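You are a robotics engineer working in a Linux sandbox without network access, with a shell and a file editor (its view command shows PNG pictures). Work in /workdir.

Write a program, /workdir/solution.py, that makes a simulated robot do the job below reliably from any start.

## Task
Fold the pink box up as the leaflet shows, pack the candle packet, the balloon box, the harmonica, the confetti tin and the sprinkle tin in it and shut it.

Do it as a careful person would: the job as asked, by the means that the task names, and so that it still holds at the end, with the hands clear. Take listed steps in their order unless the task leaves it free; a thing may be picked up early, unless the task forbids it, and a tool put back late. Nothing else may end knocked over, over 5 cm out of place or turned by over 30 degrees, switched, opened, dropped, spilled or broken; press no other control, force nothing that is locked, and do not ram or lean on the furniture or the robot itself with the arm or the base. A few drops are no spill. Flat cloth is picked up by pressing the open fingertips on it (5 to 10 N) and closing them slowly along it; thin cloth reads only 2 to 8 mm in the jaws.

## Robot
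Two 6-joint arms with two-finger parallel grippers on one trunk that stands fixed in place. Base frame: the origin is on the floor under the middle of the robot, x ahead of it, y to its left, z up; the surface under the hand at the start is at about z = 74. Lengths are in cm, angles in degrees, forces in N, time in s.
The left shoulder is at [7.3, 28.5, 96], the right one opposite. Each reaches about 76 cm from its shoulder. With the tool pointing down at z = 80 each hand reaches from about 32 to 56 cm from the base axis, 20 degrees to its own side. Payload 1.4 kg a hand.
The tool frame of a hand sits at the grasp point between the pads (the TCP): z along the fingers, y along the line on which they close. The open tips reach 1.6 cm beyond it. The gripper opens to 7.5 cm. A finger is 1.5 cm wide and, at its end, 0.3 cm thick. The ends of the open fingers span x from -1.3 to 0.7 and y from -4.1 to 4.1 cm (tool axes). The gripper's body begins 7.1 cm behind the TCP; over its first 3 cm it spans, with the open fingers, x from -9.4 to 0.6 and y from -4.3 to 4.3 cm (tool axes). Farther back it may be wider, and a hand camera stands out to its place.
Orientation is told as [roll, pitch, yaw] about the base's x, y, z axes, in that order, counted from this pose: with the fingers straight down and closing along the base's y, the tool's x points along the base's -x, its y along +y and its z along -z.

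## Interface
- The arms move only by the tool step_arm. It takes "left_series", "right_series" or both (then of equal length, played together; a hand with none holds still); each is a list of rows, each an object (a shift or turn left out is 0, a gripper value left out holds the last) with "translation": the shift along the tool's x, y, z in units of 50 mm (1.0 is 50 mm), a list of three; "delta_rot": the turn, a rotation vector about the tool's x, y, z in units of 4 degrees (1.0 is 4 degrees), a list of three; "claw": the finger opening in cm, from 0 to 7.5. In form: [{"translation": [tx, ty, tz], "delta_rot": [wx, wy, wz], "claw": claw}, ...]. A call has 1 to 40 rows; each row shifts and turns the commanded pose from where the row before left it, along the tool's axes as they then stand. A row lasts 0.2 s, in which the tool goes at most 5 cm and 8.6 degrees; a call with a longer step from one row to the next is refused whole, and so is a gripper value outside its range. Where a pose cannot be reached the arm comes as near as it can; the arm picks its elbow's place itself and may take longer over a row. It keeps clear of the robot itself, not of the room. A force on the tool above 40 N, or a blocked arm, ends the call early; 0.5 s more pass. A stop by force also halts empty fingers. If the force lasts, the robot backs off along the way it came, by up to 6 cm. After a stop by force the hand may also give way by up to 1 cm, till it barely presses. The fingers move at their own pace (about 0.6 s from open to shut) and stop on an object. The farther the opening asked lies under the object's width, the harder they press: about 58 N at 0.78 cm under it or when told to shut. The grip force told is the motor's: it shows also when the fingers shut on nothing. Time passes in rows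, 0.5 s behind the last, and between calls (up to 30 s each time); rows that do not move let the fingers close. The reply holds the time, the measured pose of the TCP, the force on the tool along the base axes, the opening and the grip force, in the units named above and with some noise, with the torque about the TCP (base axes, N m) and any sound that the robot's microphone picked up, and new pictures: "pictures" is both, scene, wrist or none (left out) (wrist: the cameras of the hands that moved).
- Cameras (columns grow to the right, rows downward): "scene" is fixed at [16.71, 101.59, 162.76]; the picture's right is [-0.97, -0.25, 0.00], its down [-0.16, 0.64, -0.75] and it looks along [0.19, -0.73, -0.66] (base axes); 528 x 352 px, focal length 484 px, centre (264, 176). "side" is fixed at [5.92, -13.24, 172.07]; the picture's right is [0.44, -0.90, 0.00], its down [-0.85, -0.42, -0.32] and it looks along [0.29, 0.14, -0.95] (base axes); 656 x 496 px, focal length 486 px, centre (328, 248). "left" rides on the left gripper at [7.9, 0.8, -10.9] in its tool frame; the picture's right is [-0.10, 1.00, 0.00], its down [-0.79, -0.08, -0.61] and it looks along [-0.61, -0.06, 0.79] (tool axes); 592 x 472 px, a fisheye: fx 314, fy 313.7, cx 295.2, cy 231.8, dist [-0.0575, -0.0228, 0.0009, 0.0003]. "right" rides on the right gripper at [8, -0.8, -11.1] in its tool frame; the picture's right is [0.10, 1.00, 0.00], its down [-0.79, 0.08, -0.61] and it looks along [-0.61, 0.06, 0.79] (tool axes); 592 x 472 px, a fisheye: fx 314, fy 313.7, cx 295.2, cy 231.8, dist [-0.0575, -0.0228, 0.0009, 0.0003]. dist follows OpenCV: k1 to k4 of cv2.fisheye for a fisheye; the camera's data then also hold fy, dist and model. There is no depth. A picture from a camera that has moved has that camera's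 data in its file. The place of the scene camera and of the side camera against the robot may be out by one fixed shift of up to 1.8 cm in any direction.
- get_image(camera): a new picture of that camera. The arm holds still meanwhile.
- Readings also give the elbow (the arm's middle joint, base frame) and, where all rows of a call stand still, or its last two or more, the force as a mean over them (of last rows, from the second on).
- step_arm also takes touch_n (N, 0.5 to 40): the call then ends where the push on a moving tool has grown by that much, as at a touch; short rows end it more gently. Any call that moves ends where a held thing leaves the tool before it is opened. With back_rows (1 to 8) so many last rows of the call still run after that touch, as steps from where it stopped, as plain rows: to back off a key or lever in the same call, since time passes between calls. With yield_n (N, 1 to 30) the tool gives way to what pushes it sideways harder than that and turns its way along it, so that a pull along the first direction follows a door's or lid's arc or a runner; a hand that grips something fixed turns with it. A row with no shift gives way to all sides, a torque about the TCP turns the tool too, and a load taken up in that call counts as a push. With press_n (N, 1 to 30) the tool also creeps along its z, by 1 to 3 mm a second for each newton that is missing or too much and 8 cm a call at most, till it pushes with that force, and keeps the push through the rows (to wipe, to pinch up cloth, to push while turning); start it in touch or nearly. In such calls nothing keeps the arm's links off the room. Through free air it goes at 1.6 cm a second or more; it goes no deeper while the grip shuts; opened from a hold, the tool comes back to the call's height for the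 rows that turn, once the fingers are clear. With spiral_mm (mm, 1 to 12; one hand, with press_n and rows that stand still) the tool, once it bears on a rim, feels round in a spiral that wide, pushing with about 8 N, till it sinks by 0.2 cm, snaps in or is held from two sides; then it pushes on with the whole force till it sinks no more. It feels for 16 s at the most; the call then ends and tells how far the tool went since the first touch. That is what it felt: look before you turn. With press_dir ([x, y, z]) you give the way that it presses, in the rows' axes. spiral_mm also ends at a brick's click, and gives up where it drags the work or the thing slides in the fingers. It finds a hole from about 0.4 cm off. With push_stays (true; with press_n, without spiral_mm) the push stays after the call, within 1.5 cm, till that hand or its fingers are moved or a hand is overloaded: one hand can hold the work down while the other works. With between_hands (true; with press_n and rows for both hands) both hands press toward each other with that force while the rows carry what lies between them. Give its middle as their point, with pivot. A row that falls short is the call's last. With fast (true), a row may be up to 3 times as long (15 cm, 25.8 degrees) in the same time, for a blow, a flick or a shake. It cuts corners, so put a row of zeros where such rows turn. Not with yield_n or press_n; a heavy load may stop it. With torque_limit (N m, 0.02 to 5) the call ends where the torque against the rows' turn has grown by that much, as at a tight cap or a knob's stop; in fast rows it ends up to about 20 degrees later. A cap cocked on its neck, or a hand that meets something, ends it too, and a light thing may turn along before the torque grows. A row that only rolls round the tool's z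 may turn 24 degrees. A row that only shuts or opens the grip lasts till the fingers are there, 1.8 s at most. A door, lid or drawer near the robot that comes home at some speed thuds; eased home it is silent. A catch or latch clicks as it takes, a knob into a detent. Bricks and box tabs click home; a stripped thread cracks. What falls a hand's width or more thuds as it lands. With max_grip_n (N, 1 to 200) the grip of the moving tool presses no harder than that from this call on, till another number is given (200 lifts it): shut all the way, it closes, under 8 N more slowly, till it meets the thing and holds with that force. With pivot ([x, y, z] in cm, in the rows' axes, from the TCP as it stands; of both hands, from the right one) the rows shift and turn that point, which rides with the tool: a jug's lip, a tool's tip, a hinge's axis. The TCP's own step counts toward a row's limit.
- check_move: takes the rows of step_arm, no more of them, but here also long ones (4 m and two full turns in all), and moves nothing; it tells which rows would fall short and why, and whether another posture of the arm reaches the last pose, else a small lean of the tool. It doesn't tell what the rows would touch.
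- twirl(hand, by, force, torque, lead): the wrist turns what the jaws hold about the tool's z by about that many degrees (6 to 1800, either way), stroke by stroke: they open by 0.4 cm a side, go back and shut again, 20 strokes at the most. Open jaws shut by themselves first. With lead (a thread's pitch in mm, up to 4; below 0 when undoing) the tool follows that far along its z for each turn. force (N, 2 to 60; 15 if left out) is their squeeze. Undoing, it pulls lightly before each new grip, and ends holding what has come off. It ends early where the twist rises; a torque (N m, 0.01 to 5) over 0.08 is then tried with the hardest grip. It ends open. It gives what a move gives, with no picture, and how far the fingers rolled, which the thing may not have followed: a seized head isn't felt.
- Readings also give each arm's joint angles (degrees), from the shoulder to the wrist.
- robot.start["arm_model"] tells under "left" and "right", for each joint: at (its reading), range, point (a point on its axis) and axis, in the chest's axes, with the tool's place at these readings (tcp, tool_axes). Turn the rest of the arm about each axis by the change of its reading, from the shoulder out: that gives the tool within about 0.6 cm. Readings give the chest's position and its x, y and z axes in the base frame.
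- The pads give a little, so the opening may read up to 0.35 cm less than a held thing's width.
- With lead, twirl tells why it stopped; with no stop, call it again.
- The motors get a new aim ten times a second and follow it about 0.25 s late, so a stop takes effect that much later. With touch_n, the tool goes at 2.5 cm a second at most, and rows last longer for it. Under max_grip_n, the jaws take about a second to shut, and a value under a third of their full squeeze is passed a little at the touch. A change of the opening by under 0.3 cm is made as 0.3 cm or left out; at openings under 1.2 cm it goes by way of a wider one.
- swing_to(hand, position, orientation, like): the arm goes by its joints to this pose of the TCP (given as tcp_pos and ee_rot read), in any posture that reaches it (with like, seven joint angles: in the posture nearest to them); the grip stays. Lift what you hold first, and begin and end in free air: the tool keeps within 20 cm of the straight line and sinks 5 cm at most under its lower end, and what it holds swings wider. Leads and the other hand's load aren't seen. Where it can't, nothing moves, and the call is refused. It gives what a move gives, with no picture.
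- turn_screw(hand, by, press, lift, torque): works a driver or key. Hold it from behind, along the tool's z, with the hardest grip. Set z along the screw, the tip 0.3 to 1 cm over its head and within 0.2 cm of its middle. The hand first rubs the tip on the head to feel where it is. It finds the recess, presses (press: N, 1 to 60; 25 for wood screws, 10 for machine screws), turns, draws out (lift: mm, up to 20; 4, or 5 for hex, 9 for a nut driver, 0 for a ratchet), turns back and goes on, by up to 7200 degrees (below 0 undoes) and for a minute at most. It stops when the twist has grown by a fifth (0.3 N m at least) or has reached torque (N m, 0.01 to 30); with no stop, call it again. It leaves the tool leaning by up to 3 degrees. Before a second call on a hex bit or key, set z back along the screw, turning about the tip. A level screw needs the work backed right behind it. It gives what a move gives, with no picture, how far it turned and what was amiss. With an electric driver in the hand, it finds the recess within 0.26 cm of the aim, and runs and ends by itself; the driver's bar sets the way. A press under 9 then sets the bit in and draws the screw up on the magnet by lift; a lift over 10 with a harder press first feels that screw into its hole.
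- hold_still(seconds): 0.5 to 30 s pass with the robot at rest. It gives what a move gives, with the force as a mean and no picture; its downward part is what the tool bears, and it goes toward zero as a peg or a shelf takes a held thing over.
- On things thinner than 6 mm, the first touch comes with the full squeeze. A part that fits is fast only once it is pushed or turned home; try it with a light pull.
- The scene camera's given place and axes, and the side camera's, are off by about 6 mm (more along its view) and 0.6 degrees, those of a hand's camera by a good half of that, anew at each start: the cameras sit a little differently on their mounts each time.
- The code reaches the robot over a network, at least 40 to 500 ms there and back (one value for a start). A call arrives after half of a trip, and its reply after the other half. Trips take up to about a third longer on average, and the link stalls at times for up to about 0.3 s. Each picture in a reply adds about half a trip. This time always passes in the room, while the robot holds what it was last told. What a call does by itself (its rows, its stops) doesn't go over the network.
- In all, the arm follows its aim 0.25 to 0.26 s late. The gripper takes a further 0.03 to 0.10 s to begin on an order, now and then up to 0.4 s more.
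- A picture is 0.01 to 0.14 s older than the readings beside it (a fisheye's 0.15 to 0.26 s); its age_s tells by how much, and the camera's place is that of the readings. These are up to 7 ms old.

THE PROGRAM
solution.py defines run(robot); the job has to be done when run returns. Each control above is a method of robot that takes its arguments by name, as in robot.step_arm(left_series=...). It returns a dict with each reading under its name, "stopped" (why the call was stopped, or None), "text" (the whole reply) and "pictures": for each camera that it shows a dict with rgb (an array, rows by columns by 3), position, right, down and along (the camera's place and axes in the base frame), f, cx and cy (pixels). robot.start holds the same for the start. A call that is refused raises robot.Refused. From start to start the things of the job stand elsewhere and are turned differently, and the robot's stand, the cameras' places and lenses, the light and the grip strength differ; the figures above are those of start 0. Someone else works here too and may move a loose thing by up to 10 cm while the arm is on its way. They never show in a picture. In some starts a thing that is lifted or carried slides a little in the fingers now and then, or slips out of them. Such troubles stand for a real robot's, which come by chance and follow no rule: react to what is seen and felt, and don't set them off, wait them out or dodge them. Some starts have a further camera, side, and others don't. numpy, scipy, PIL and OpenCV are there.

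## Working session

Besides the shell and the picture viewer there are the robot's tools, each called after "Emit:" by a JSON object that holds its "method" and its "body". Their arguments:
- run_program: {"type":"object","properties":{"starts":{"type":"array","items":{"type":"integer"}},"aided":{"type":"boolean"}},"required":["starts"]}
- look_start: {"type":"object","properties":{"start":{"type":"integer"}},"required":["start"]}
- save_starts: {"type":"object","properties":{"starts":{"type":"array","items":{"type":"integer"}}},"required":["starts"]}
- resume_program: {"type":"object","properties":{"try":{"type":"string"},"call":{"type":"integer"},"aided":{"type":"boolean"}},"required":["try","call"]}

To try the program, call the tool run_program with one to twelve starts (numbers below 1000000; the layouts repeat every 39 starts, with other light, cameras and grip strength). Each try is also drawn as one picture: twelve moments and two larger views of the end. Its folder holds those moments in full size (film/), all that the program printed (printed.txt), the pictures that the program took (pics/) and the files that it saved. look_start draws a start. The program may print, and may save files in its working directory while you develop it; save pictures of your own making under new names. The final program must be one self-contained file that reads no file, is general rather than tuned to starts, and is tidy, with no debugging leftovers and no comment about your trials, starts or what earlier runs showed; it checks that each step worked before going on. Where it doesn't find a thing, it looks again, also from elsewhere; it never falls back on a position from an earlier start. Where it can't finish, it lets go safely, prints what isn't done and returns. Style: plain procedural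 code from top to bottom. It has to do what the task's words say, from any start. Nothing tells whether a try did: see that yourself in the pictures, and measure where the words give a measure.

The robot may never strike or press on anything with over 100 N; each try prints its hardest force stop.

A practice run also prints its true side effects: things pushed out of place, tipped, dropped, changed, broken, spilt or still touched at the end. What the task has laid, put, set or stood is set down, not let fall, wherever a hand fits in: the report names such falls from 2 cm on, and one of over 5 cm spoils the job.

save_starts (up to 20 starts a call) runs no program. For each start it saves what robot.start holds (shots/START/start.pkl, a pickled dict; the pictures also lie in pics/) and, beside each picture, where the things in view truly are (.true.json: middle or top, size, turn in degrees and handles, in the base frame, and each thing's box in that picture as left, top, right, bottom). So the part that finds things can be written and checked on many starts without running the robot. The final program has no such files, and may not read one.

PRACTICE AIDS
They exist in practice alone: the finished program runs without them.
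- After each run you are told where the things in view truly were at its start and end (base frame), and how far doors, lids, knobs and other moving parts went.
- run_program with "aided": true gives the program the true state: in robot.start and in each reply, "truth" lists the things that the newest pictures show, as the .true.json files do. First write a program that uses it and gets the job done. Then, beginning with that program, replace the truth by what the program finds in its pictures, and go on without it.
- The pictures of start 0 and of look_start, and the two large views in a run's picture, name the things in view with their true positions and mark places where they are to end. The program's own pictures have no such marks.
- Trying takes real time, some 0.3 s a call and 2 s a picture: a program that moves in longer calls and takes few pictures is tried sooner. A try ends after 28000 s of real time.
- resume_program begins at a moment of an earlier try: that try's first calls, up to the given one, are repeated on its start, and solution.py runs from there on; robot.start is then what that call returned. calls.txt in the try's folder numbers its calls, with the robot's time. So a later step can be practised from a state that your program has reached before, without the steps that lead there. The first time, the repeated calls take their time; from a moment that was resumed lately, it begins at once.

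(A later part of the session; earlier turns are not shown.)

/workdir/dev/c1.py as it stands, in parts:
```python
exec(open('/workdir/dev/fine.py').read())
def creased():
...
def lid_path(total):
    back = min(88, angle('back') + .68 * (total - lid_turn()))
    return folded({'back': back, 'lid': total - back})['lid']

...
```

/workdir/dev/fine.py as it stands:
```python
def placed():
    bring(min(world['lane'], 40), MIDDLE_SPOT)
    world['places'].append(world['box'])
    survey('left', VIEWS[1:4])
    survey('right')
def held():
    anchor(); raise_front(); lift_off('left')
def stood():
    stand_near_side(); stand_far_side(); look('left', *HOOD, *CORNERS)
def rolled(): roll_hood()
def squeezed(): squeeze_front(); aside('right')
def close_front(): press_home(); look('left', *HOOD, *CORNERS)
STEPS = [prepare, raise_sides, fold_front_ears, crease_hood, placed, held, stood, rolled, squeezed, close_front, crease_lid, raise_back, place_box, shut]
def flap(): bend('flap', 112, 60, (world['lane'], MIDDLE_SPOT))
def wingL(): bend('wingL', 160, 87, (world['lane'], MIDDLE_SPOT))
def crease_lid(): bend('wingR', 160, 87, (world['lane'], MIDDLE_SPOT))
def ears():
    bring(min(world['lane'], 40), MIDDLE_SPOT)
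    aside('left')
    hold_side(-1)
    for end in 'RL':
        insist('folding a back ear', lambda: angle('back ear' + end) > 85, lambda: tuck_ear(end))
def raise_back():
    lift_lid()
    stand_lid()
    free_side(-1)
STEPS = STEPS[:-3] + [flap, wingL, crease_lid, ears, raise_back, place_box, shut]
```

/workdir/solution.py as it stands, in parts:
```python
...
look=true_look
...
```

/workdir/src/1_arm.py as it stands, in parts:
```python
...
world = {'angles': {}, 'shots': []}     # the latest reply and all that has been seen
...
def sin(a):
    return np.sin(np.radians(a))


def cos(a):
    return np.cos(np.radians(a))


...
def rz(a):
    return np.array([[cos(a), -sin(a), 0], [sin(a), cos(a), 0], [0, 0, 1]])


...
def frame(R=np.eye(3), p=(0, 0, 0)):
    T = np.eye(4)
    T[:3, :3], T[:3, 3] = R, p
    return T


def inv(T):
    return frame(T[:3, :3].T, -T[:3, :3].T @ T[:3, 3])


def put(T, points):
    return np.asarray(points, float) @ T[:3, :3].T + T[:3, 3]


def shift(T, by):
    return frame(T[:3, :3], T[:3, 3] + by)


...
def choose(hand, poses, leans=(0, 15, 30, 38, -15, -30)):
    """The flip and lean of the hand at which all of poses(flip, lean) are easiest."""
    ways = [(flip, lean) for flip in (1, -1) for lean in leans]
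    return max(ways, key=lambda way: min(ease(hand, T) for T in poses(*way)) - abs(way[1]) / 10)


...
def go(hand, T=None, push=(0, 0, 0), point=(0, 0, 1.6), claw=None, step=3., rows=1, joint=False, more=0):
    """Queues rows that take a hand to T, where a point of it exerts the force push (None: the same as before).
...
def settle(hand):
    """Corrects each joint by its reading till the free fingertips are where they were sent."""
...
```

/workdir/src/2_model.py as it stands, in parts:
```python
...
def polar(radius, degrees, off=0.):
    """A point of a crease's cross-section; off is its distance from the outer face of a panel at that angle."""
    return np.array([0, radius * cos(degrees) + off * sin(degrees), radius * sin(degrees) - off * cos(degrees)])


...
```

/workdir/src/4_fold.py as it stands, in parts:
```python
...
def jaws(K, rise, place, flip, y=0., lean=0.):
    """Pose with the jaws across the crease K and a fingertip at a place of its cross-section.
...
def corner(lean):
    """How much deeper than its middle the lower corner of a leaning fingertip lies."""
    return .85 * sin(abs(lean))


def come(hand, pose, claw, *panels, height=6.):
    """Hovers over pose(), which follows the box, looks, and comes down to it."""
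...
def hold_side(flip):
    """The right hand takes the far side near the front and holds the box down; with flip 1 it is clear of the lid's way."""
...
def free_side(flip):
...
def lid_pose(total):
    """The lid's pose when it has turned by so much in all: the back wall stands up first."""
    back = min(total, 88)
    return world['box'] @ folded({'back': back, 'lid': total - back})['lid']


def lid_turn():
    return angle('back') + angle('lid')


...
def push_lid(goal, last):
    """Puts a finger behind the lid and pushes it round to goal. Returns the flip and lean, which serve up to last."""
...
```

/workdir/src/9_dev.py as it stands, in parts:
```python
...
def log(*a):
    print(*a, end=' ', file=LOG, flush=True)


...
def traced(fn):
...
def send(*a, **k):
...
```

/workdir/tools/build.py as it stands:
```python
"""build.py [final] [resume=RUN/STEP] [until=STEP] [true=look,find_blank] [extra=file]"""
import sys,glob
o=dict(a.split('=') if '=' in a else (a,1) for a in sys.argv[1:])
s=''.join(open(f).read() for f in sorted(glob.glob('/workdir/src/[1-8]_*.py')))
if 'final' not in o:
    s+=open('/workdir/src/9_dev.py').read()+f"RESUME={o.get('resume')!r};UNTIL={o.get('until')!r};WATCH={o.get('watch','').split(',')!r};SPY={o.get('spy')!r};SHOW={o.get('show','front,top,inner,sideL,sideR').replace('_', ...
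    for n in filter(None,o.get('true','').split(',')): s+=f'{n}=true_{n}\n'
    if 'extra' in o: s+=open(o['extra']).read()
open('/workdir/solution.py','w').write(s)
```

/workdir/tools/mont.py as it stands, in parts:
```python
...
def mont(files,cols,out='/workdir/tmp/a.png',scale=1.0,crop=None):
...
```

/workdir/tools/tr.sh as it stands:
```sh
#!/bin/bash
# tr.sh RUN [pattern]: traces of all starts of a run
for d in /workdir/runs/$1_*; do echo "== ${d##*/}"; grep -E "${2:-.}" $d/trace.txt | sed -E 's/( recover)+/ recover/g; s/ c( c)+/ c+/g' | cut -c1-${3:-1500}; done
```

Emit:
{"method": "resume_program", "body": {"try": "110_start32", "call": 411, "aided": true}}

```text
start 32: the program ran to its end; ended at 1139 s after 76 calls; force stops 0; side effects: bd box lid is still touched; picture: runs/113_start32/film.png
truly, at the start (base frame, cm): pink box middle [44.0, 9.8, 74.1], turned 15.0 degrees; candle packet middle [54.3, -30.5, 74.8], turned 23.0 degrees; pink box inside top [44.0, 9.9, 74.3], turned 15.0 degrees; balloon box middle [54.0, -11.6, 74.9], turned -99.0 degrees; harmonica middle [36.4, -12.3, 74.8], turned 165.0 degrees; confetti tin middle [40.0, -21.0, 74.8], turned 108.0 degrees; sprinkle tin middle [51.5, -20.6, 74.9], turned 158.0 degrees; pink box left side middle [32.8, 6.7, 74.1], turned to 0.0 degrees (shut 90.0, open 0.0); pink box left back ear middle [30.6, 14.9, 74.1], turned to 0.0 degrees (shut 90.0, open 0.0); pink box left front ear middle [35.1, -1.7, 74.1], turned to 0.0 degrees (shut 90.0, open 0.0); pink box back wall middle [41.7, 18.1, 74.1], turned to -0.0 degrees (shut 90.0, open 0.0); pink box left lid wing middle [29.3, 23.3, 74.1], turned to 0.0 degrees (shut 90.0, open 0.0); pink box front wall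 middle [46.3, 1.4, 74.1], turned to -0.0 degrees (shut 90.0, open 0.0); pink box lid middle [39.6, 25.9, 74.1], turned to -0.0 degrees (shut 90.0, open 0.0); pink box wall top middle [46.9, -0.8, 74.1], turned to -0.0 degrees (shut 90.0, open 0.0); pink box inner wall middle [47.5, -2.9, 74.1], turned to 0.0 degrees (shut 90.0, open 0.0)
truly, at the end (base frame, cm): pink box middle [40.4, 0.2, 74.1], turned 7.0 degrees; candle packet middle [54.3, -30.5, 74.8], turned 23.0 degrees; pink box inside top [40.4, 0.3, 74.3], turned 7.0 degrees; balloon box middle [54.0, -11.6, 74.9], turned -99.0 degrees; harmonica middle [36.4, -12.3, 74.8], turned 165.0 degrees; confetti tin middle [40.0, -21.0, 74.8], turned 108.0 degrees; sprinkle tin middle [51.5, -20.6, 74.9], turned 158.0 degrees; pink box wall top middle [41.2, -6.1, 78.0], turned to 90.9 degrees (shut 90.0, open 0.0); pink box back wall middle [39.5, 7.1, 76.1], turned to 80.8 degrees (shut 90.0, open 0.0); pink box front wall middle [41.2, -6.5, 76.1], turned to 89.2 degrees (shut 90.0, open 0.0); pink box inner wall middle [41.1, -5.8, 76.1], turned to 88.1 degrees (shut 90.0, open 0.0); pink box lid flap middle [41.0, -4.5, 83.9], turned to 51.1 degrees (shut 90.0, open 0.0); pink box lid middle [40.1, 2.2, 81.2], turned to 67.9 degrees (shut 90.0, open 0.0); pink box left front ear middle [34.0, -7.0, 76.1], turned to 89.5 degrees (shut 90.0, open 0.0); pink box left back ear middle [32.2, 5.5, 76.1], turned to 89.2 degrees (shut 90.0, open 0.0); pink box right back ear middle [47.0, 7.4, 76.1], turned to 89.3 degrees (shut 90.0, open 0.0)
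truly, parts that move: pink box left side turns from 90 (shut) to 0 (open) degrees: 0 at the start, 0 to 89.1 on the way, 89.1 at the end; pink box left back ear turns from 90 (shut) to 0 (open) degrees: 0 at the start, 0 to 92.2 on the way, 89.2 at the end; pink box left front ear turns from 90 (shut) to 0 (open) degrees: 0 at the start, 0 to 89.5 on the way, 89.5 at the end; pink box back wall turns from 90 (shut) to 0 (open) degrees: -0 at the start, -0 to 90.8 on the way, 80.8 at the end; pink box left lid wing turns from 90 (shut) to 0 (open) degrees: 0 at the start, 0 to 89.8 on the way, 89.7 at the end; pink box front wall turns from 90 (shut) to 0 (open) degrees: -0 at the start, -0 to 89.2 on the way, 89.2 at the end; pink box lid turns from 90 (shut) to 0 (open) degrees: -0 at the start, -0 to 84.6 on the way, 67.9 at the end; pink box wall top turns from 90 (shut) to 0 (open) degrees: -0 at the start, -0 to 90.9 on the way, 90.9 at the end
end 487 {'sL': 89, 'feL': 90, 'beL': 89, 'fr': 89, 'top': 91, 'in': 88, 'back': 81, 'lid': 68, 'wL': 90, 'sR': 89, 'feR': 90, 'beR': 89, 'wR': 92, 'flap': 51}
```

```bash
cd /workdir; tools/tr.sh 113; ls runs/113_start32/pics | tr '\n' ' '
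```

```text
== 113_start32
CREASED 411: hold_side [413 @40,2/8] push_lid [420 back=41 lid=7 @40,2/7] free_side [424 back? lid=24 flap=50 @40,2/7] 
SHUT 424: shut_lid 
  <426 lid=24 flap=50 @39.9,2.0/7 t0 r [-0.3 -7.9  7.4] F [-1.  1.  1.] w0.0> [427 back? lid=24 flap=50 @40,2/7] 
  <429 lid=24 flap=50 @39.9,2.1/7 t0 r [-0.1 -7.3  2.2] F [ 1.  1. -1.] w0.0> 
  <431 lid=24 flap=50 @39.9,2.1/7 t0 r [-0.1 -7.3  2.1] F [-1. -0.  1.] w0.0> 
  <433 lid=24 flap=50 @39.9,2.1/7 t0 r [-0.1 -7.3  2.3] F [-2. -0.  1.] w0.0> 
  <435 lid=24 flap=50 @39.9,2.1/7 t0 r [-0.1 -7.3  2.3] F [-1. -1.  0.] w0.0> (-1, 0) (1, 0) 
  <437 lid=24 flap=50 @39.9,2.1/7 t0 l [-0.1 16.3  9.4] F [-0.  1. -1.] w7.5> [438 back? lid=24 flap=50 @40,2/7] 
  <440 back=47 lid=24 flap=50 @39.9,2.1/7 t0 l [-0.3 16.4  3.3] F [ 0.  0. -1.] w7.5> 
  <442 back=47 lid=24 flap=50 @39.9,2.1/7 t0 l [-0.6 16.4  3.5] F [ 0. -0. -0.] w7.5> 
  <444 back=47 lid=24 flap=50 @39.9,2.1/7 t0 l [-0.2 16.4  3.6] F [ 1. -0.  1.] w7.5> 
  <446 back=91 lid=57 flap=50 @40.0,1.9/7 t0 l [-0.4  5.9  3.8] F [ 1. -2. -3.] w7.5> 
  <448 back=91 lid=62 flap=50 @40.0,1.9/7 t0 l [-0.4  5.7  3.5] F [ 1. -3. -3.] w7.5> 
  <450 back=91 lid=62 flap=50 @40.1,1.7/6 t0 l [-0.4  5.2  4. ] F [-2. -1. -1.] w5.9> 
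  <452 back=91 lid=61 flap=50 @40.1,1.7/7 t0 l [-0.3  5.2  4. ] F [-2. -1. -1.] w5.9> 
  <454 back=91 lid=61 flap=50 @40.1,1.6/6 t0 r [-0.2 -7.7  4.7] F [-0.  1.  1.] w0.0> 
  <456 back=91 lid=61 flap=50 @40.1,1.6/6 t0 r [-0.2 -7.7  4.8] F [0. 1. 0.] w0.0> 
  <458 back=91 lid=59 flap=60 @40.1,1.4/7 t0 l [-0.3  5.3  4.1] F [ 1. -3. -2.] w5.9> R [-0.2 -7.4  4.7] Lo [0.  6.8 2.2] 
  <460 back=91 lid=52 flap=95 @40.2,1.0/7 t0 l [-0.3  5.5  4.6] F [ 0. -3. -2.] w5.9> R [-0.1 -6.   4.9] Lo [0.1 6.5 2.6] 
  <462 back=91 lid=48 flap=116 @40.3,0.6/7 t0 l [-0.3  5.6  4.7] F [-0. -4. -4.] w5.9> R [-0.1 -5.   5.1] Lo [0.1 6.3 2.7] 
  <464 back=91 lid=49 flap=114 @40.3,0.6/7 t0 l [-0.4  5.5  4.7] F [-0. -3. -4.] w5.9> R [-0.2 -4.9  5. ] Lo [0.  6.2 2.7] 
  <466 back=90 lid=50 flap=113 @40.4,0.3/7 t0 l [-0.3  5.7  4.7] F [-0. -5. -7.] w5.6> R [-0.1 -5.4  5. ] Lo [0.2 6.  2.9] 
  <468 back=91 lid=56 flap=120 @40.4,0.3/7 t0 l [-0.3  5.5  4.5] F [ 1. -4. -9.] w5.6> R [-0.1 -5.7  4.8] Lo [0.2 6.  2.9] 
  <470 back=91 lid=57 flap=120 @40.4,0.3/7 t0 l [-0.3  5.6  4.6] F [  0.  -5. -12.] w5.6> R [-0.1 -5.7  4.8] Lo [0.2 6.2 3.2] 
  <472 back=90 lid=58 flap=119 @40.4,0.3/7 t0 l [-0.3  5.5  4.5] F [ -1.  -4. -14.] w5.4> R [-0.1 -5.9  4.7] Lo [0.2 6.  3.2] 
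  <474 back=87 lid=68 flap=66 @40.4,0.3/7 t0 l [-0.3  5.9  4.2] F [ 2. -1. -5.] w5.3> 
  <476 back=91 lid=83 flap=51 @40.4,0.3/7 t0 l [-0.2  5.9  3.2] F [ 0. -0. -9.] w5.4> 
  <478 back=91 lid=85 flap=40 @40.4,0.3/7 t0 l [-0.3  6.   3. ] F [ -1.   0. -14.] w5.4> 
  <480 back=91 lid=84 flap=41 @40.4,0.3/7 t0 l [-0.2  5.8  3.3] F [-1. -0. -3.] w5.3> 
  <482 back=88 lid=78 flap=51 @40.4,0.3/7 t0 l [-0.2  6.   3.7] F [-1.  0. -2.] w5.3> 
  <484 back=85 lid=73 flap=51 @40.4,0.2/7 t0 l [-0.2  6.3  3.8] F [-1.  0. -2.] w5.6> 
  <486 back=81 lid=68 flap=51 @40.4,0.2/7 t0 l [-0.2  6.6  3.9] F [-2.  1. -1.] w5.6> [487 back=81 lid=68 flap=51 @40,0/7] 
476_right.json 476_right.png 483_left.json 483_left.png 487_left.json 487_left.png 489_scene.json 489_scene.png 490_right.json 490_right.png 492_scene.json 492_scene.png 494_scene.json 494_scene.png 496_scene.json 496_scene.png 498_scene.json 498_scene.png 500_scene.json 500_scene.png 501_left.json 501_left.png 503_scene.json 503_scene.png 505_scene.json 505_scene.png 507_scene.json 507_scene.png 509_scene.json 509_scene.png 511_scene.json 511_scene.png 513_scene.json 513_scene.png 515_scene.json 515_scene.png 517_scene.json 517_scene.png 519_scene.json 519_scene.png 521_scene.json 521_scene.png 523_scene.json 523_scene.png 525_scene.json 525_scene.png 527_scene.json 527_scene.png 529_scene.json 529_scene.png 531_scene.json 531_scene.png 533_scene.json 533_scene.png 535_scene.json 535_scene.png 537_scene.json 537_scene.png 539_scene.json 539_scene.png 541_scene.json 541_scene.png 543_scene.json 543_scene.png 545_scene.json 545_scene.png 547_scene.json 547_scene.png 549_scene.json 549_scene.png 550_right.json 550_right.png 
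```

```bash
cd /workdir
cat > dev/c2.py <<'E'
exec(open('/workdir/dev/c1.py').read())
def horn(rise, flip, lean=0, depth=.8, by=(0, 0, 0)):
    K = world['box'] @ frame(rz(180), [0, -5.85, 4.18])
    claw = (.8 * cos(rise) + .93) / sin(rise) + .1
    return jaws(K, rise, polar(-depth, rise) + by, flip, -claw / 2, lean), claw

def lid_tip(total, flip, lean, off=0.):
    rise = np.interp(total, (60, 170), (35, 70))
    return jaws(world['box'], rise, put(lid_path(total), [0, 18.8, -.2 - corner(lean) - off]), flip, 0, lean)

def shut_lid():
    behind = world['box'][:3, 1]
    flip, _ = choose('right', lambda flip, _: [horn(40, flip)[0], horn(63, flip)[0]], (0,))
    come('right', lambda: horn(40, flip, by=(0, 1, .5))[0], horn(40, flip)[1], 'back', 'lid', 'flap', height=4)
    settle('right')
    go('right', horn(40, flip, by=(0, -.4, .4))[0], step=.4)
    send()
    world['box'] = shift(world['box'], .3 * behind)
    go('right', horn(40, flip)[0], push=[0, 0, -2], rows=3)
    send()
    way = choose('left', lambda *way: [lid_tip(lid_turn(), *way, 2), lid_tip(130, *way), lid_tip(178, *way)], (0, 15, -15))
    log(flip, way)
    come('left', lambda: lid_tip(lid_turn(), *way, 2), 0, 'back', 'lid', 'flap')
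    def lower(total, down, **options):
        go('left', lid_tip(total, *way), push=down * (world['box'] @ lid_path(total))[:3, 2], step=1., **options)
    for total in np.linspace(lid_turn(), 148, 8):
        lower(total, np.interp(total, (lid_turn(), 150), (0, 1.2)))
    send()
    lower(154, 1.2, rows=3)
    send()
    for rise in (48, 56, 63):
        pose, claw = horn(rise, flip)
        go('right', pose, push=[0, 0, -2], claw=claw, step=.5, rows=3)
        send()
    for total, down in ((158, 3), (163, 4), (168, 4), (172, 4), (174, 4)):
        lower(total, down, rows=3)
        send()
    go('right', horn(58, flip, depth=-.7)[0], step=.5, rows=4)
    send()
    go('right', horn(58, flip, depth=-4)[0])
    send()
    for total, down in ((180, 3), (180, 7), (180, 0), (177, 0), (172, 0), (165, 0), (155, 0)):
        lower(total, down, rows=2)
        send()
    look('right', 'back', 'lid', 'flap')
shut_lid = traced(shut_lid)
E
python tools/build.py true=look,find_blank resume=113_start32/creased extra=dev/c2.py watch=shut_lid show=back,lid,flap spy=scene
```

```text
(no output)
```

Emit:
{"method": "resume_program", "body": {"try": "113_start32", "call": 424, "aided": true}}

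```text
start 32: the program ran to its end; ended at 1140 s after 60 calls; force stops 0; side effects: bd box front is still touched; bd box inner is still touched; bd box lid is still touched; picture: runs/114_start32/film.png
truly, at the start (base frame, cm): pink box middle [44.0, 9.8, 74.1], turned 15.0 degrees; candle packet middle [54.3, -30.5, 74.8], turned 23.0 degrees; pink box inside top [44.0, 9.9, 74.3], turned 15.0 degrees; balloon box middle [54.0, -11.6, 74.9], turned -99.0 degrees; harmonica middle [36.4, -12.3, 74.8], turned 165.0 degrees; confetti tin middle [40.0, -21.0, 74.8], turned 108.0 degrees; sprinkle tin middle [51.5, -20.6, 74.9], turned 158.0 degrees; pink box left side middle [32.8, 6.7, 74.1], turned to 0.0 degrees (shut 90.0, open 0.0); pink box left back ear middle [30.6, 14.9, 74.1], turned to 0.0 degrees (shut 90.0, open 0.0); pink box left front ear middle [35.1, -1.7, 74.1], turned to 0.0 degrees (shut 90.0, open 0.0); pink box back wall middle [41.7, 18.1, 74.1], turned to -0.0 degrees (shut 90.0, open 0.0); pink box left lid wing middle [29.3, 23.3, 74.1], turned to 0.0 degrees (shut 90.0, open 0.0); pink box front wall middle [46.3, 1.4, 74.1], turned to -0.0 degrees (shut 90.0, open 0.0); pink box lid middle [39.6, 25.9, 74.1], turned to -0.0 degrees (shut 90.0, open 0.0); pink box wall top middle [46.9, -0.8, 74.1], turned to -0.0 degrees (shut 90.0, open 0.0); pink box inner wall middle [47.5, -2.9, 74.1], turned to 0.0 degrees (shut 90.0, open 0.0)
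truly, at the end (base frame, cm): pink box middle [40.0, -2.3, 76.6], turned 3.0 degrees; candle packet middle [54.3, -30.5, 74.8], turned 23.0 degrees; pink box inside top [40.0, -2.1, 76.7], turned 3.0 degrees; balloon box middle [54.0, -11.6, 74.9], turned -99.0 degrees; harmonica middle [36.4, -12.3, 74.8], turned 165.0 degrees; confetti tin middle [40.0, -21.0, 74.8], turned 108.0 degrees; sprinkle tin middle [51.5, -20.6, 74.9], turned 158.0 degrees; pink box wall top middle [40.3, -8.6, 80.6], turned to 90.9 degrees (shut 90.0, open 0.0); pink box front wall middle [40.3, -8.9, 78.7], turned to 89.2 degrees (shut 90.0, open 0.0); pink box inner wall middle [40.3, -8.2, 78.7], turned to 88.1 degrees (shut 90.0, open 0.0); pink box lid middle [39.9, -0.4, 84.1], turned to 52.3 degrees (shut 90.0, open 0.0); pink box back wall middle [39.6, 4.4, 78.4], turned to 90.7 degrees (shut 90.0, open 0.0); pink box left front ear middle [33.1, -9.0, 78.7], turned to 89.5 degrees (shut 90.0, open 0.0); pink box lid flap middle [40.2, -6.7, 87.6], turned to 50.7 degrees (shut 90.0, open 0.0); pink box left back ear middle [32.2, 3.6, 78.3], turned to 92.1 degrees (shut 90.0, open 0.0); pink box right back ear middle [47.1, 4.4, 78.4], turned to 91.9 degrees (shut 90.0, open 0.0)
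truly, parts that move: pink box left side turns from 90 (shut) to 0 (open) degrees: 0 at the start, 0 to 89.1 on the way, 89 at the end; pink box left back ear turns from 90 (shut) to 0 (open) degrees: 0 at the start, 0 to 109.4 on the way, 92.1 at the end; pink box left front ear turns from 90 (shut) to 0 (open) degrees: 0 at the start, 0 to 89.5 on the way, 89.5 at the end; pink box back wall turns from 90 (shut) to 0 (open) degrees: -0 at the start, -0 to 91.6 on the way, 90.7 at the end; pink box left lid wing turns from 90 (shut) to 0 (open) degrees: 0 at the start, 0 to 89.8 on the way, 89.7 at the end; pink box front wall turns from 90 (shut) to 0 (open) degrees: -0 at the start, -0 to 89.3 on the way, 89.2 at the end; pink box lid turns from 90 (shut) to 0 (open) degrees: -0 at the start, -0 to 57.5 on the way, 52.3 at the end; pink box wall top turns from 90 (shut) to 0 (open) degrees: -0 at the start, -0 to 90.9 on the way, 90.9 at the end
end 484 {'sL': 89, 'feL': 90, 'beL': 92, 'fr': 89, 'top': 91, 'in': 88, 'back': 91, 'lid': 52, 'wL': 90, 'sR': 89, 'feR': 90, 'beR': 92, 'wR': 92, 'flap': 51}
```

```bash
cd /workdir; tools/tr.sh 114
```

```text
== 114_start32
SHUT 424: shut_lid 
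  <426 lid=24 flap=50 @39.9,2.0/7 t0 r [-0.3 -7.1  7.7] F [-2. -0. -0.] w2.5> [427 back? lid=24 flap=50 @40,2/7] 
  <429 lid=24 flap=50 @39.9,2.0/7 t0 r [-0.3 -7.   3. ] F [ 0. -1. -0.] w2.5> 
  <431 lid=24 flap=50 @39.9,2.0/7 t0 r [-0.3 -6.9  3. ] F [ 0. -0.  0.] w2.5> 
  <433 lid=24 flap=50 @39.9,2.0/7 t0 r [-0.2 -7.   3. ] F [0. 0. 2.] w2.5> 
  <435 lid=24 flap=50 @39.9,2.0/7 t0 r [-0.2 -7.1  3.1] F [-1.  1.  1.] w2.5> 
  <437 lid=24 flap=50 @39.8,2.6/6 t0 r [-0.1 -6.3  3.1] F [0. 1. 0.] w2.5> 
  <439 lid=24 flap=50 @39.8,2.6/6 t0 r [-0.3 -6.5  2.4] F [ 1. -1. -3.] w2.5> -1 (1, 0) 
  <441 lid=24 flap=50 @39.8,2.6/6 t0 l [-0.6 14.9 14.7] F [1. 1. 1.] w0.0> [442 back? lid=24 flap=50 @40,3/6] 
  <444 back=91 lid=52 flap=50 @40.1,1.0/7 t16 l [-0.3  2.8  8.4] F [ 1. -6. -4.] w0.0> 
  <446 back=92 lid=56 flap=50 @40.1,1.1/7 t12 l [-0.3  3.   7.6] F [-0. -6. -4.] w0.0> <STOP 447 stopped in row 4 (right hand): the held thing left the tool; the comma> 
  <449 back=91 lid=48 flap=65 @40.1,1.1/6 t10 r [-0.3 -6.2  1.5] F [1. 4. 2.] w2.1> <STOP 450 stopped in row 4 (right hand): the held thing left the tool; the comma> 
  <452 back=91 lid=48 flap=65 @39.7,1.2/5 t9 r [-0.3 -6.3  1.6] F [1. 2. 2.] w1.8> <STOP 453 stopped in row 4 (right hand): the held thing left the tool; the comma> 
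  <455 back=91 lid=40 flap=65 @39.6,1.2/5 t5 r [-0.4 -6.3  1.8] F [0. 1. 1.] w1.6> 
  <457 back=91 lid=46 flap=57 @39.5,0.4/5 t0 l [-0.2  3.7  6.6] F [ 1. -8. -3.] w0.0> 
  <459 back=91 lid=46 flap=57 @39.5,0.4/5 t0 l [-0.3  3.7  6.5] F [ 1. -8. -8.] w0.0> 
  <461 back=91 lid=46 flap=57 @39.5,0.4/5 t0 l [-0.3  3.6  6.5] F [  1.  -8. -11.] w0.0> 
  <463 back=91 lid=46 flap=56 @39.6,0.3/5 t0 l [-0.4  3.7  6.5] F [  0.  -9. -12.] w0.0> 
  <465 back=91 lid=46 flap=56 @39.6,0.3/5 t0 l [-0.4  3.7  6.4] F [ -0.  -8. -15.] w0.0> 
  <467 back=91 lid=49 flap=47 @39.8,-0.9/3 t0 r [-0.4 -5.9  1.8] F [-2.  3.  6.] w1.8> 
  <469 back=91 lid=57 flap=40 @40.0,-3.0/3 t8 r [-0.5 -5.6  3.8] F [1. 2. 8.] w2.0> 
  <471 back=91 lid=57 flap=40 @39.9,-3.3/2 t9 l [-0.2  4.6  6. ] F [ -1.  -3. -12.] w0.0> 
  <473 back=90 lid=58 flap=38 @39.9,-3.3/2 t9 l [-0.2  4.7  5.9] F [  1.  -3. -15.] w0.0> 
  <475 back=91 lid=57 flap=39 @40.0,-3.3/3 t9 l [-0.2  4.5  6.2] F [ 1. -2. -6.] w0.0> 
  <477 back=91 lid=57 flap=39 @40.0,-3.3/3 t9 l [-0.2  4.5  6.2] F [ 1. -3. -5.] w0.0> 
  <479 back=91 lid=56 flap=43 @40.0,-3.2/3 t7 l [-0.2  4.4  6.5] F [ 0. -2. -4.] w0.0> 
  <481 back=91 lid=54 flap=49 @40.1,-3.0/3 t5 l [-0.2  4.3  7.1] F [-1. -0. -4.] w0.0> 
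  <483 back=91 lid=52 flap=51 @40.0,-2.3/3 t1 l [-0.2  4.1  8.3] F [-0.  1. -2.] w0.0> [484 back=91 lid=52 flap=51 @40,-2/3] 
```

```bash
cd /workdir; ls runs/114_start32/pics/*.png | xargs -n1 basename | tr '\n' ' '; cat tools/mont.py; ls runs/114_start32/film
```

```text
488_left.png 490_scene.png 491_right.png 493_scene.png 495_scene.png 497_scene.png 499_scene.png 501_scene.png 503_scene.png 505_scene.png 506_left.png 508_scene.png 510_scene.png 513_scene.png 516_scene.png 519_scene.png 521_scene.png 523_scene.png 525_scene.png 527_scene.png 529_scene.png 531_scene.png 533_scene.png 535_scene.png 537_scene.png 539_scene.png 541_scene.png 543_scene.png 545_scene.png 547_scene.png 548_right.png import sys,glob,os
from PIL import Image,ImageDraw
def mont(files,cols,out='/workdir/tmp/a.png',scale=1.0,crop=None):
    ims=[Image.open(f).convert('RGB') for f in files]
    if crop: ims=[i.crop(crop) for i in ims]
    ims=[i.resize((int(i.width*scale),int(i.height*scale)),Image.LANCZOS) for i in ims]
    w=max(i.width for i in ims);h=max(i.height for i in ims)
    W=Image.new('RGB',(w*cols,h*((len(ims)+cols-1)//cols)))
    for k,(i,f) in enumerate(zip(ims,files)):
        ImageDraw.Draw(i).text((3,3),os.path.basename(f),fill=(255,255,0));W.paste(i,(w*(k%cols),h*(k//cols)))
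    W.save(out)
if __name__=='__main__':
    mont(sys.argv[3:],int(sys.argv[1]),scale=float(sys.argv[2]))
00_1024s.png
01_1076s.png
02_1080s.png
03_1088s.png
04_1098s.png
05_1111s.png
06_1115s.png
07_1122s.png
08_1126s.png
09_1132s.png
10_1136s.png
11_1140s.png
```

```bash
cd /workdir; cat > tools/crop.py <<'E'
"""crop.py RUN_startN x0 y0 x1 y1 scale cols names..."""
import sys; sys.path.insert(0,'/workdir/tools')
from mont import mont
a=sys.argv; d='/workdir/runs/'+a[1]+'/pics/'
mont([d+n+('' if '_' in n else '_scene')+'.png' for n in a[8:]],int(a[7]),scale=float(a[6]),crop=tuple(map(int,a[2:6])))
E
python tools/crop.py 114_start32 200 80 350 220 3 3 505 510 513 519 529 547
```

```text
(no output)
```

View /workdir/tmp/a.png

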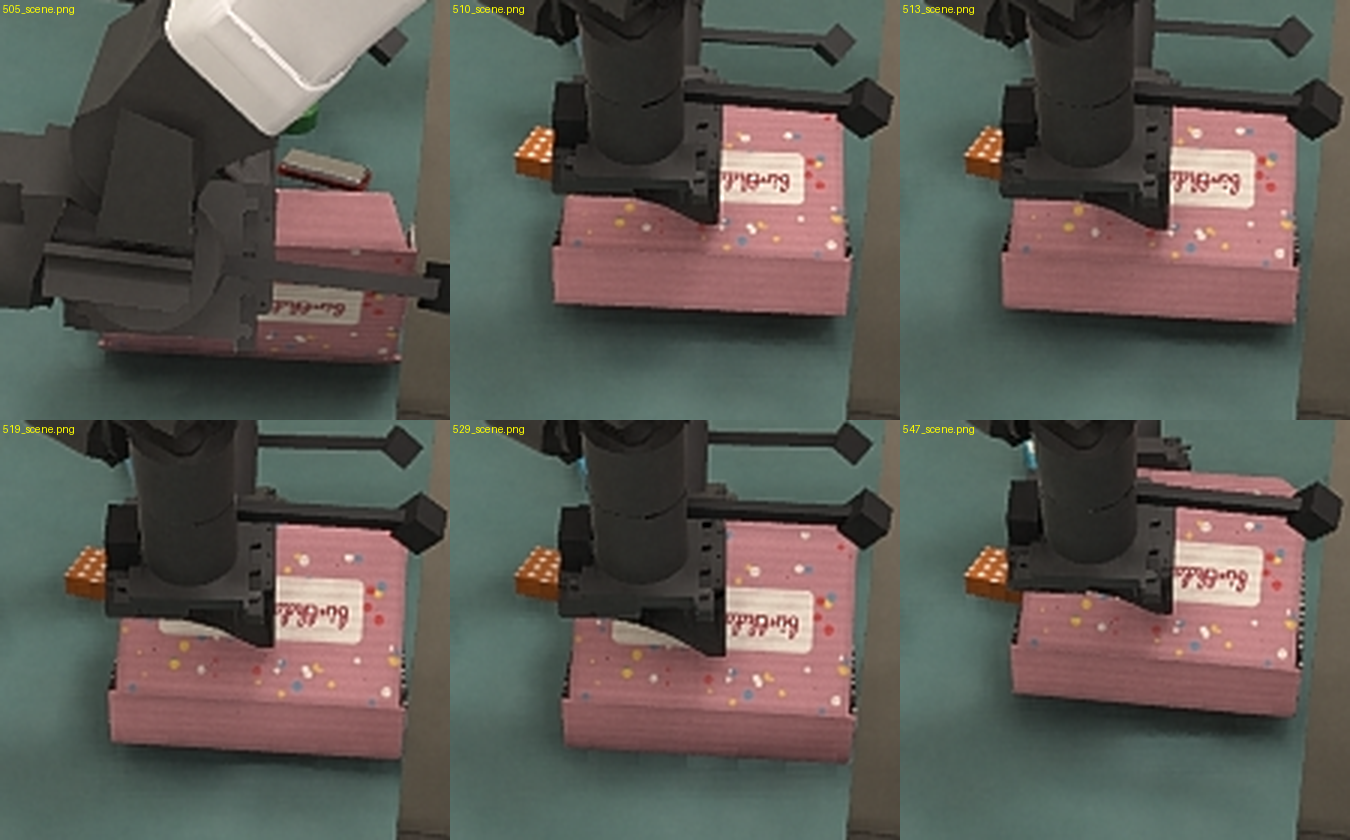

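View /workdir/runs/114_start32/pics/548_right.png

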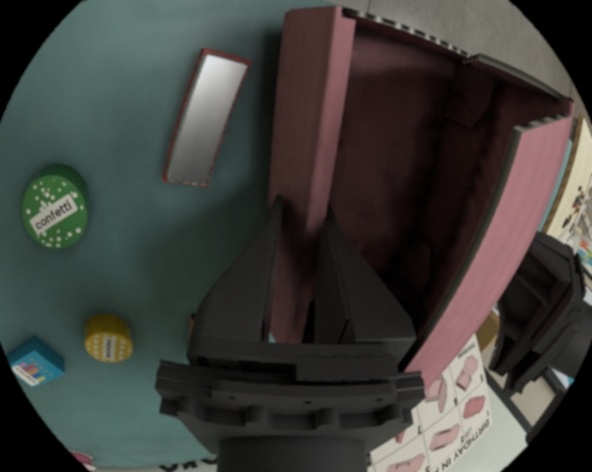

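```bash
cd /workdir
cat > dev/c3.py <<'E'
exec(open('/workdir/dev/fine.py').read())
def creased(): pass
STEPS = STEPS[:-1] + [creased, shut]
def horn(rise, flip, lean=0, depth=.8, by=(0, 0, 0)):
    K = world['box'] @ frame(rz(180), [0, -5.85, 4.18])
    claw = (.8 * cos(rise) + .93) / sin(rise) + .2
    return jaws(K, rise, polar(-depth, rise) + by, flip, -claw / 2, lean), claw

def lid_finger(total, flip, lean, off=0.):
    rise = np.interp(total, (30, 170), (55, 63))
    place = put(inv(world['box']) @ lid_pose(total), [0, 23, 0]) - polar(np.interp(total, (100, 140), (2.3, 3)), max(total, rise + 23), -.3 - off)
    return jaws(world['box'], rise, place, flip, 0, lean)

def hooked():
    behind = world['box'][:3, 1]
    hold_side(1)
    world['way'] = way = push_lid(142, 175)
    free_side(1)
    go('left', lid_finger(150, *way), push=[0, 0, -1], step=.7)
    send()
    world['flip'] = flip = choose('right', lambda flip, _: [horn(38, flip)[0], horn(68, flip)[0]], (0,))[0]
    log(flip, way)
    come('right', lambda: horn(38, flip, by=(0, 3, 1.5))[0], horn(38, flip)[1], 'back', 'lid', 'flap', height=3)
    go('right', horn(38, flip, by=(0, .7, .4))[0], step=1)
    settle('right')
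    go('right', horn(38, flip, by=(0, -.3, .3))[0], step=.4)
    send()
    world['box'] = shift(world['box'], .15 * behind)
    go('right', horn(38, flip)[0], rows=3)
    send()
    go('left', lid_finger(156, *way), push=[0, 0, -1], step=.7, rows=3)
    send()

def shut_lid():
    way, flip = world['way'], world['flip']
    behind = world['box'][:3, 1]
    def lower(total, down, **options):
        go('left', shift(lid_finger(total, *way), .3 * behind), push=[0, 0, -down], step=1., **options)
    for rise in (48, 58, 68):
        pose, claw = horn(rise, flip)
        go('right', pose, claw=claw, step=.5, rows=3)
        send()
    for total, down in ((158, 2), (163, 2.5), (168, 2.5), (172, 2.5), (174, 2.5)):
        lower(total, down, rows=3)
        send()
    go('right', horn(60, flip, depth=-.7)[0], claw=2.2, step=.5, rows=4)
    send()
    go('right', horn(60, flip, depth=-4)[0])
    send()
    for total, down in ((180, 3), (180, 7), (180, 0), (177, 0), (172, 0), (165, 0), (155, 0)):
        lower(total, down, rows=2)
        send()
    look('right', 'back', 'lid', 'flap')
shut_lid = traced(shut_lid); hooked = traced(hooked)
STEPS = STEPS[:-1] + [hooked, shut]
E
python tools/build.py true=look,find_blank resume=113_start32/creased extra=dev/c3.py watch=shut_lid,hooked show=back,lid,flap spy=right
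```

```text
(no output)
```

Emit:
{"method": "resume_program", "body": {"try": "113_start32", "call": 424, "aided": true}}

```text
start 32: the program ran to its end; ended at 1159 s after 70 calls; force stops 0; side effects: none; picture: runs/115_start32/film.png
truly, at the start (base frame, cm): pink box middle [44.0, 9.8, 74.1], turned 15.0 degrees; candle packet middle [54.3, -30.5, 74.8], turned 23.0 degrees; pink box inside top [44.0, 9.9, 74.3], turned 15.0 degrees; balloon box middle [54.0, -11.6, 74.9], turned -99.0 degrees; harmonica middle [36.4, -12.3, 74.8], turned 165.0 degrees; confetti tin middle [40.0, -21.0, 74.8], turned 108.0 degrees; sprinkle tin middle [51.5, -20.6, 74.9], turned 158.0 degrees; pink box left side middle [32.8, 6.7, 74.1], turned to 0.0 degrees (shut 90.0, open 0.0); pink box left back ear middle [30.6, 14.9, 74.1], turned to 0.0 degrees (shut 90.0, open 0.0); pink box left front ear middle [35.1, -1.7, 74.1], turned to 0.0 degrees (shut 90.0, open 0.0); pink box back wall middle [41.7, 18.1, 74.1], turned to -0.0 degrees (shut 90.0, open 0.0); pink box left lid wing middle [29.3, 23.3, 74.1], turned to 0.0 degrees (shut 90.0, open 0.0); pink box front wall middle [46.3, 1.4, 74.1], turned to -0.0 degrees (shut 90.0, open 0.0); pink box lid middle [39.6, 25.9, 74.1], turned to -0.0 degrees (shut 90.0, open 0.0); pink box wall top middle [46.9, -0.8, 74.1], turned to -0.0 degrees (shut 90.0, open 0.0); pink box inner wall middle [47.5, -2.9, 74.1], turned to 0.0 degrees (shut 90.0, open 0.0)
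truly, at the end (base frame, cm): pink box middle [40.3, 1.4, 74.1], turned 4.0 degrees; candle packet middle [54.3, -30.5, 74.8], turned 23.0 degrees; pink box inside top [40.3, 1.5, 74.3], turned 4.0 degrees; balloon box middle [54.0, -11.6, 74.9], turned -99.0 degrees; harmonica middle [36.4, -12.3, 74.8], turned 165.0 degrees; confetti tin middle [40.0, -21.0, 74.8], turned 108.0 degrees; sprinkle tin middle [51.5, -20.6, 74.9], turned 158.0 degrees; pink box back wall middle [39.9, 8.1, 76.1], turned to 86.9 degrees (shut 90.0, open 0.0); pink box left back ear middle [32.5, 7.2, 76.1], turned to 89.3 degrees (shut 90.0, open 0.0); pink box right back ear middle [47.3, 8.2, 76.1], turned to 89.3 degrees (shut 90.0, open 0.0); pink box left front ear middle [33.5, -5.5, 76.1], turned to 89.5 degrees (shut 90.0, open 0.0); pink box wall top middle [40.7, -5.0, 78.0], turned to 90.9 degrees (shut 90.0, open 0.0); pink box lid middle [40.3, 2.1, 77.8], turned to 95.1 degrees (shut 90.0, open 0.0); pink box front wall middle [40.8, -5.3, 76.1], turned to 89.2 degrees (shut 90.0, open 0.0); pink box left lid wing middle [31.1, 1.2, 76.4], turned to 89.7 degrees (shut 90.0, open 0.0); pink box inner wall middle [40.7, -4.6, 76.1], turned to 88.0 degrees (shut 90.0, open 0.0)
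truly, parts that move: pink box left side turns from 90 (shut) to 0 (open) degrees: 0 at the start, 0 to 89.6 on the way, 89.6 at the end; pink box left back ear turns from 90 (shut) to 0 (open) degrees: 0 at the start, 0 to 89.3 on the way, 89.3 at the end; pink box left front ear turns from 90 (shut) to 0 (open) degrees: 0 at the start, 0 to 89.5 on the way, 89.5 at the end; pink box back wall turns from 90 (shut) to 0 (open) degrees: -0 at the start, -0 to 90.7 on the way, 86.9 at the end; pink box left lid wing turns from 90 (shut) to 0 (open) degrees: 0 at the start, 0 to 89.8 on the way, 89.7 at the end; pink box front wall turns from 90 (shut) to 0 (open) degrees: -0 at the start, -0 to 89.3 on the way, 89.2 at the end; pink box lid turns from 90 (shut) to 0 (open) degrees: -0 at the start, -0 to 95.1 on the way, 95.1 at the end; pink box wall top turns from 90 (shut) to 0 (open) degrees: -0 at the start, -0 to 90.9 on the way, 90.9 at the end
end 494 {'sL': 90, 'feL': 90, 'beL': 92, 'fr': 89, 'top': 91, 'in': 88, 'back': 87, 'lid': 95, 'wL': 90, 'sR': 89, 'feR': 90, 'beR': 92, 'wR': 92, 'flap': 84}
```

```bash
cd /workdir; tools/tr.sh 115
```

```text
== 115_start32
HOOKED 424: hooked hold_side 
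  <426 lid=24 flap=50 @39.9,2.0/7 t0 r [ 9.8 -2.8  8.7] F [ 5. -0. -0.] w3.0> [427 @40,2/7] 
  <429 back=47 lid=24 flap=50 @39.9,2.0/7 t0 r [ 9.6 -2.9  4.7] F [ 1. -0. -1.] w3.0> 
  <431 back=47 lid=24 flap=50 @39.9,2.0/7 t0 r [ 9.5 -2.8  4.5] F [-2. -0.  0.] w3.0> 
  <433 back=47 lid=24 flap=50 @39.9,2.0/7 t0 r [ 9.6 -2.9  4.8] F [-0. -1.  0.] w3.0> 
  <435 back=47 lid=24 flap=50 @39.8,2.0/7 t0 r [10.  -1.5  3.6] F [ 2.  0. -0.] w0.2> 
  <437 back=47 lid=24 flap=50 @39.8,2.1/6 t0 r [ 9.8 -1.6  3.2] F [ -0.   1. -12.] w0.2> push_lid 
  <439 lid=24 flap=50 @39.8,2.1/6 t0 l [-0.4 15.8 17.8] F [-1.  0. -0.] w0.0> [440 back? lid=24 @40,2/6] 
  <442 lid=52 flap=48 @39.8,2.1/6 t0 l [-0.5 -0.8 10.1] F [ 1. -3. -2.] w0.0> free_side 
  <444 back=91 lid=51 flap=50 @39.9,1.7/5 t0 r [ 9.7 -7.1  9. ] F [ 2. -0.  0.] w2.5> 
  <446 back=91 lid=59 flap=50 @39.9,1.7/5 t0 l [-0.4 -1.   9. ] F [ 1. -1. -2.] w0.0> -1 (1, -30) 
  <448 back=91 lid=59 flap=52 @39.9,1.7/5 t0 r [ 0.  -8.7  7.8] F [-0. -1.  0.] w2.8> [449 back=91 lid=59 flap=52 @40,2/5] 
  <451 back=91 lid=59 flap=52 @39.9,1.6/5 t0 r [-0.3 -6.5  3. ] F [ 0.  1. -1.] w2.8> 
  <453 back=91 lid=59 flap=52 @40.0,1.8/4 t0 r [-0.2 -6.2  2.7] F [-1.  2. -2.] w2.8> 
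  <455 back=91 lid=59 flap=52 @40.0,1.8/4 t0 r [-0.3 -6.2  2.4] F [ 0.  0. -0.] w2.8> 
  <457 back=91 lid=67 flap=52 @40.0,1.8/4 t0 l [-0.3 -1.5  7.8] F [ 1. -2. -1.] w0.0> 
SHUT 457: shut_lid 
  <459 back=86 lid=71 flap=50 @40.2,1.7/4 t0 r [-0.3 -6.5  2.6] F [-1.  3.  1.] w2.2> 
  <461 back=83 lid=72 flap=58 @40.5,1.4/4 t0 r [-0.4 -6.6  2.8] F [-2.  4.  0.] w1.9> 
  <463 back=83 lid=70 flap=78 @40.6,1.2/4 t0 r [-0.4 -6.6  2.9] F [1. 3. 0.] w1.6> 
  <465 back=83 lid=71 flap=80 @40.6,1.2/4 t0 l [-0.4 -0.7  8.2] F [ 0. -1. -5.] w0.0> 
  <467 back=84 lid=74 flap=85 @40.6,1.2/4 t0 l [-0.4 -0.9  7.6] F [ 3. -5. -8.] w0.0> 
  <469 back=85 lid=76 flap=93 @40.9,0.9/3 t0 l [-0.3 -1.2  7.2] F [ 3. -4. -8.] w0.0> 
  <471 back=86 lid=82 flap=100 @40.9,0.9/3 t0 l [-0.3 -1.4  6.2] F [ 0. -1. -5.] w0.0> 
  <473 back=86 lid=88 flap=100 @40.8,1.1/4 t0 l [-0.4 -1.6  5.4] F [ 0. -1. -2.] w0.0> 
  <475 back=86 lid=88 flap=89 @40.8,1.1/4 t0 r [-0.9 -6.9  3.6] F [-1.  1.  2.] w2.2> 
  <477 back=86 lid=88 flap=89 @40.8,1.1/4 t0 r [-0.9 -7.9  6.9] F [0. 0. 1.] w2.2> 
  <479 back=88 lid=94 flap=85 @40.3,1.4/4 t0 l [-0.4 -1.8  4.1] F [ 0.  1. -3.] w0.0> 
  <481 back=88 lid=95 flap=85 @40.3,1.4/4 t0 l [-0.4 -1.6  3.9] F [-1. -0. -9.] w0.0> 
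  <483 back=87 lid=95 flap=84 @40.3,1.3/4 t0 l [-0.3 -2.1  4.4] F [ 1. -1.  1.] w0.0> 
  <485 back=87 lid=95 flap=84 @40.3,1.4/4 t0 l [-0.5 -2.   4.3] F [-0.  1.  1.] w0.0> 
  <487 back=87 lid=95 flap=84 @40.3,1.4/4 t0 l [-0.5 -1.8  5.2] F [0. 0. 1.] w0.0> 
  <489 back=87 lid=95 flap=84 @40.3,1.4/4 t0 l [-0.6 -1.5  6.2] F [-2.  0.  1.] w0.0> 
  <491 back=87 lid=95 flap=84 @40.3,1.4/4 t0 l [-0.5 -0.9  7.8] F [-1.  1.  1.] w0.0> [492 back=87 lid=95 flap=84 @40,1/4] 
```

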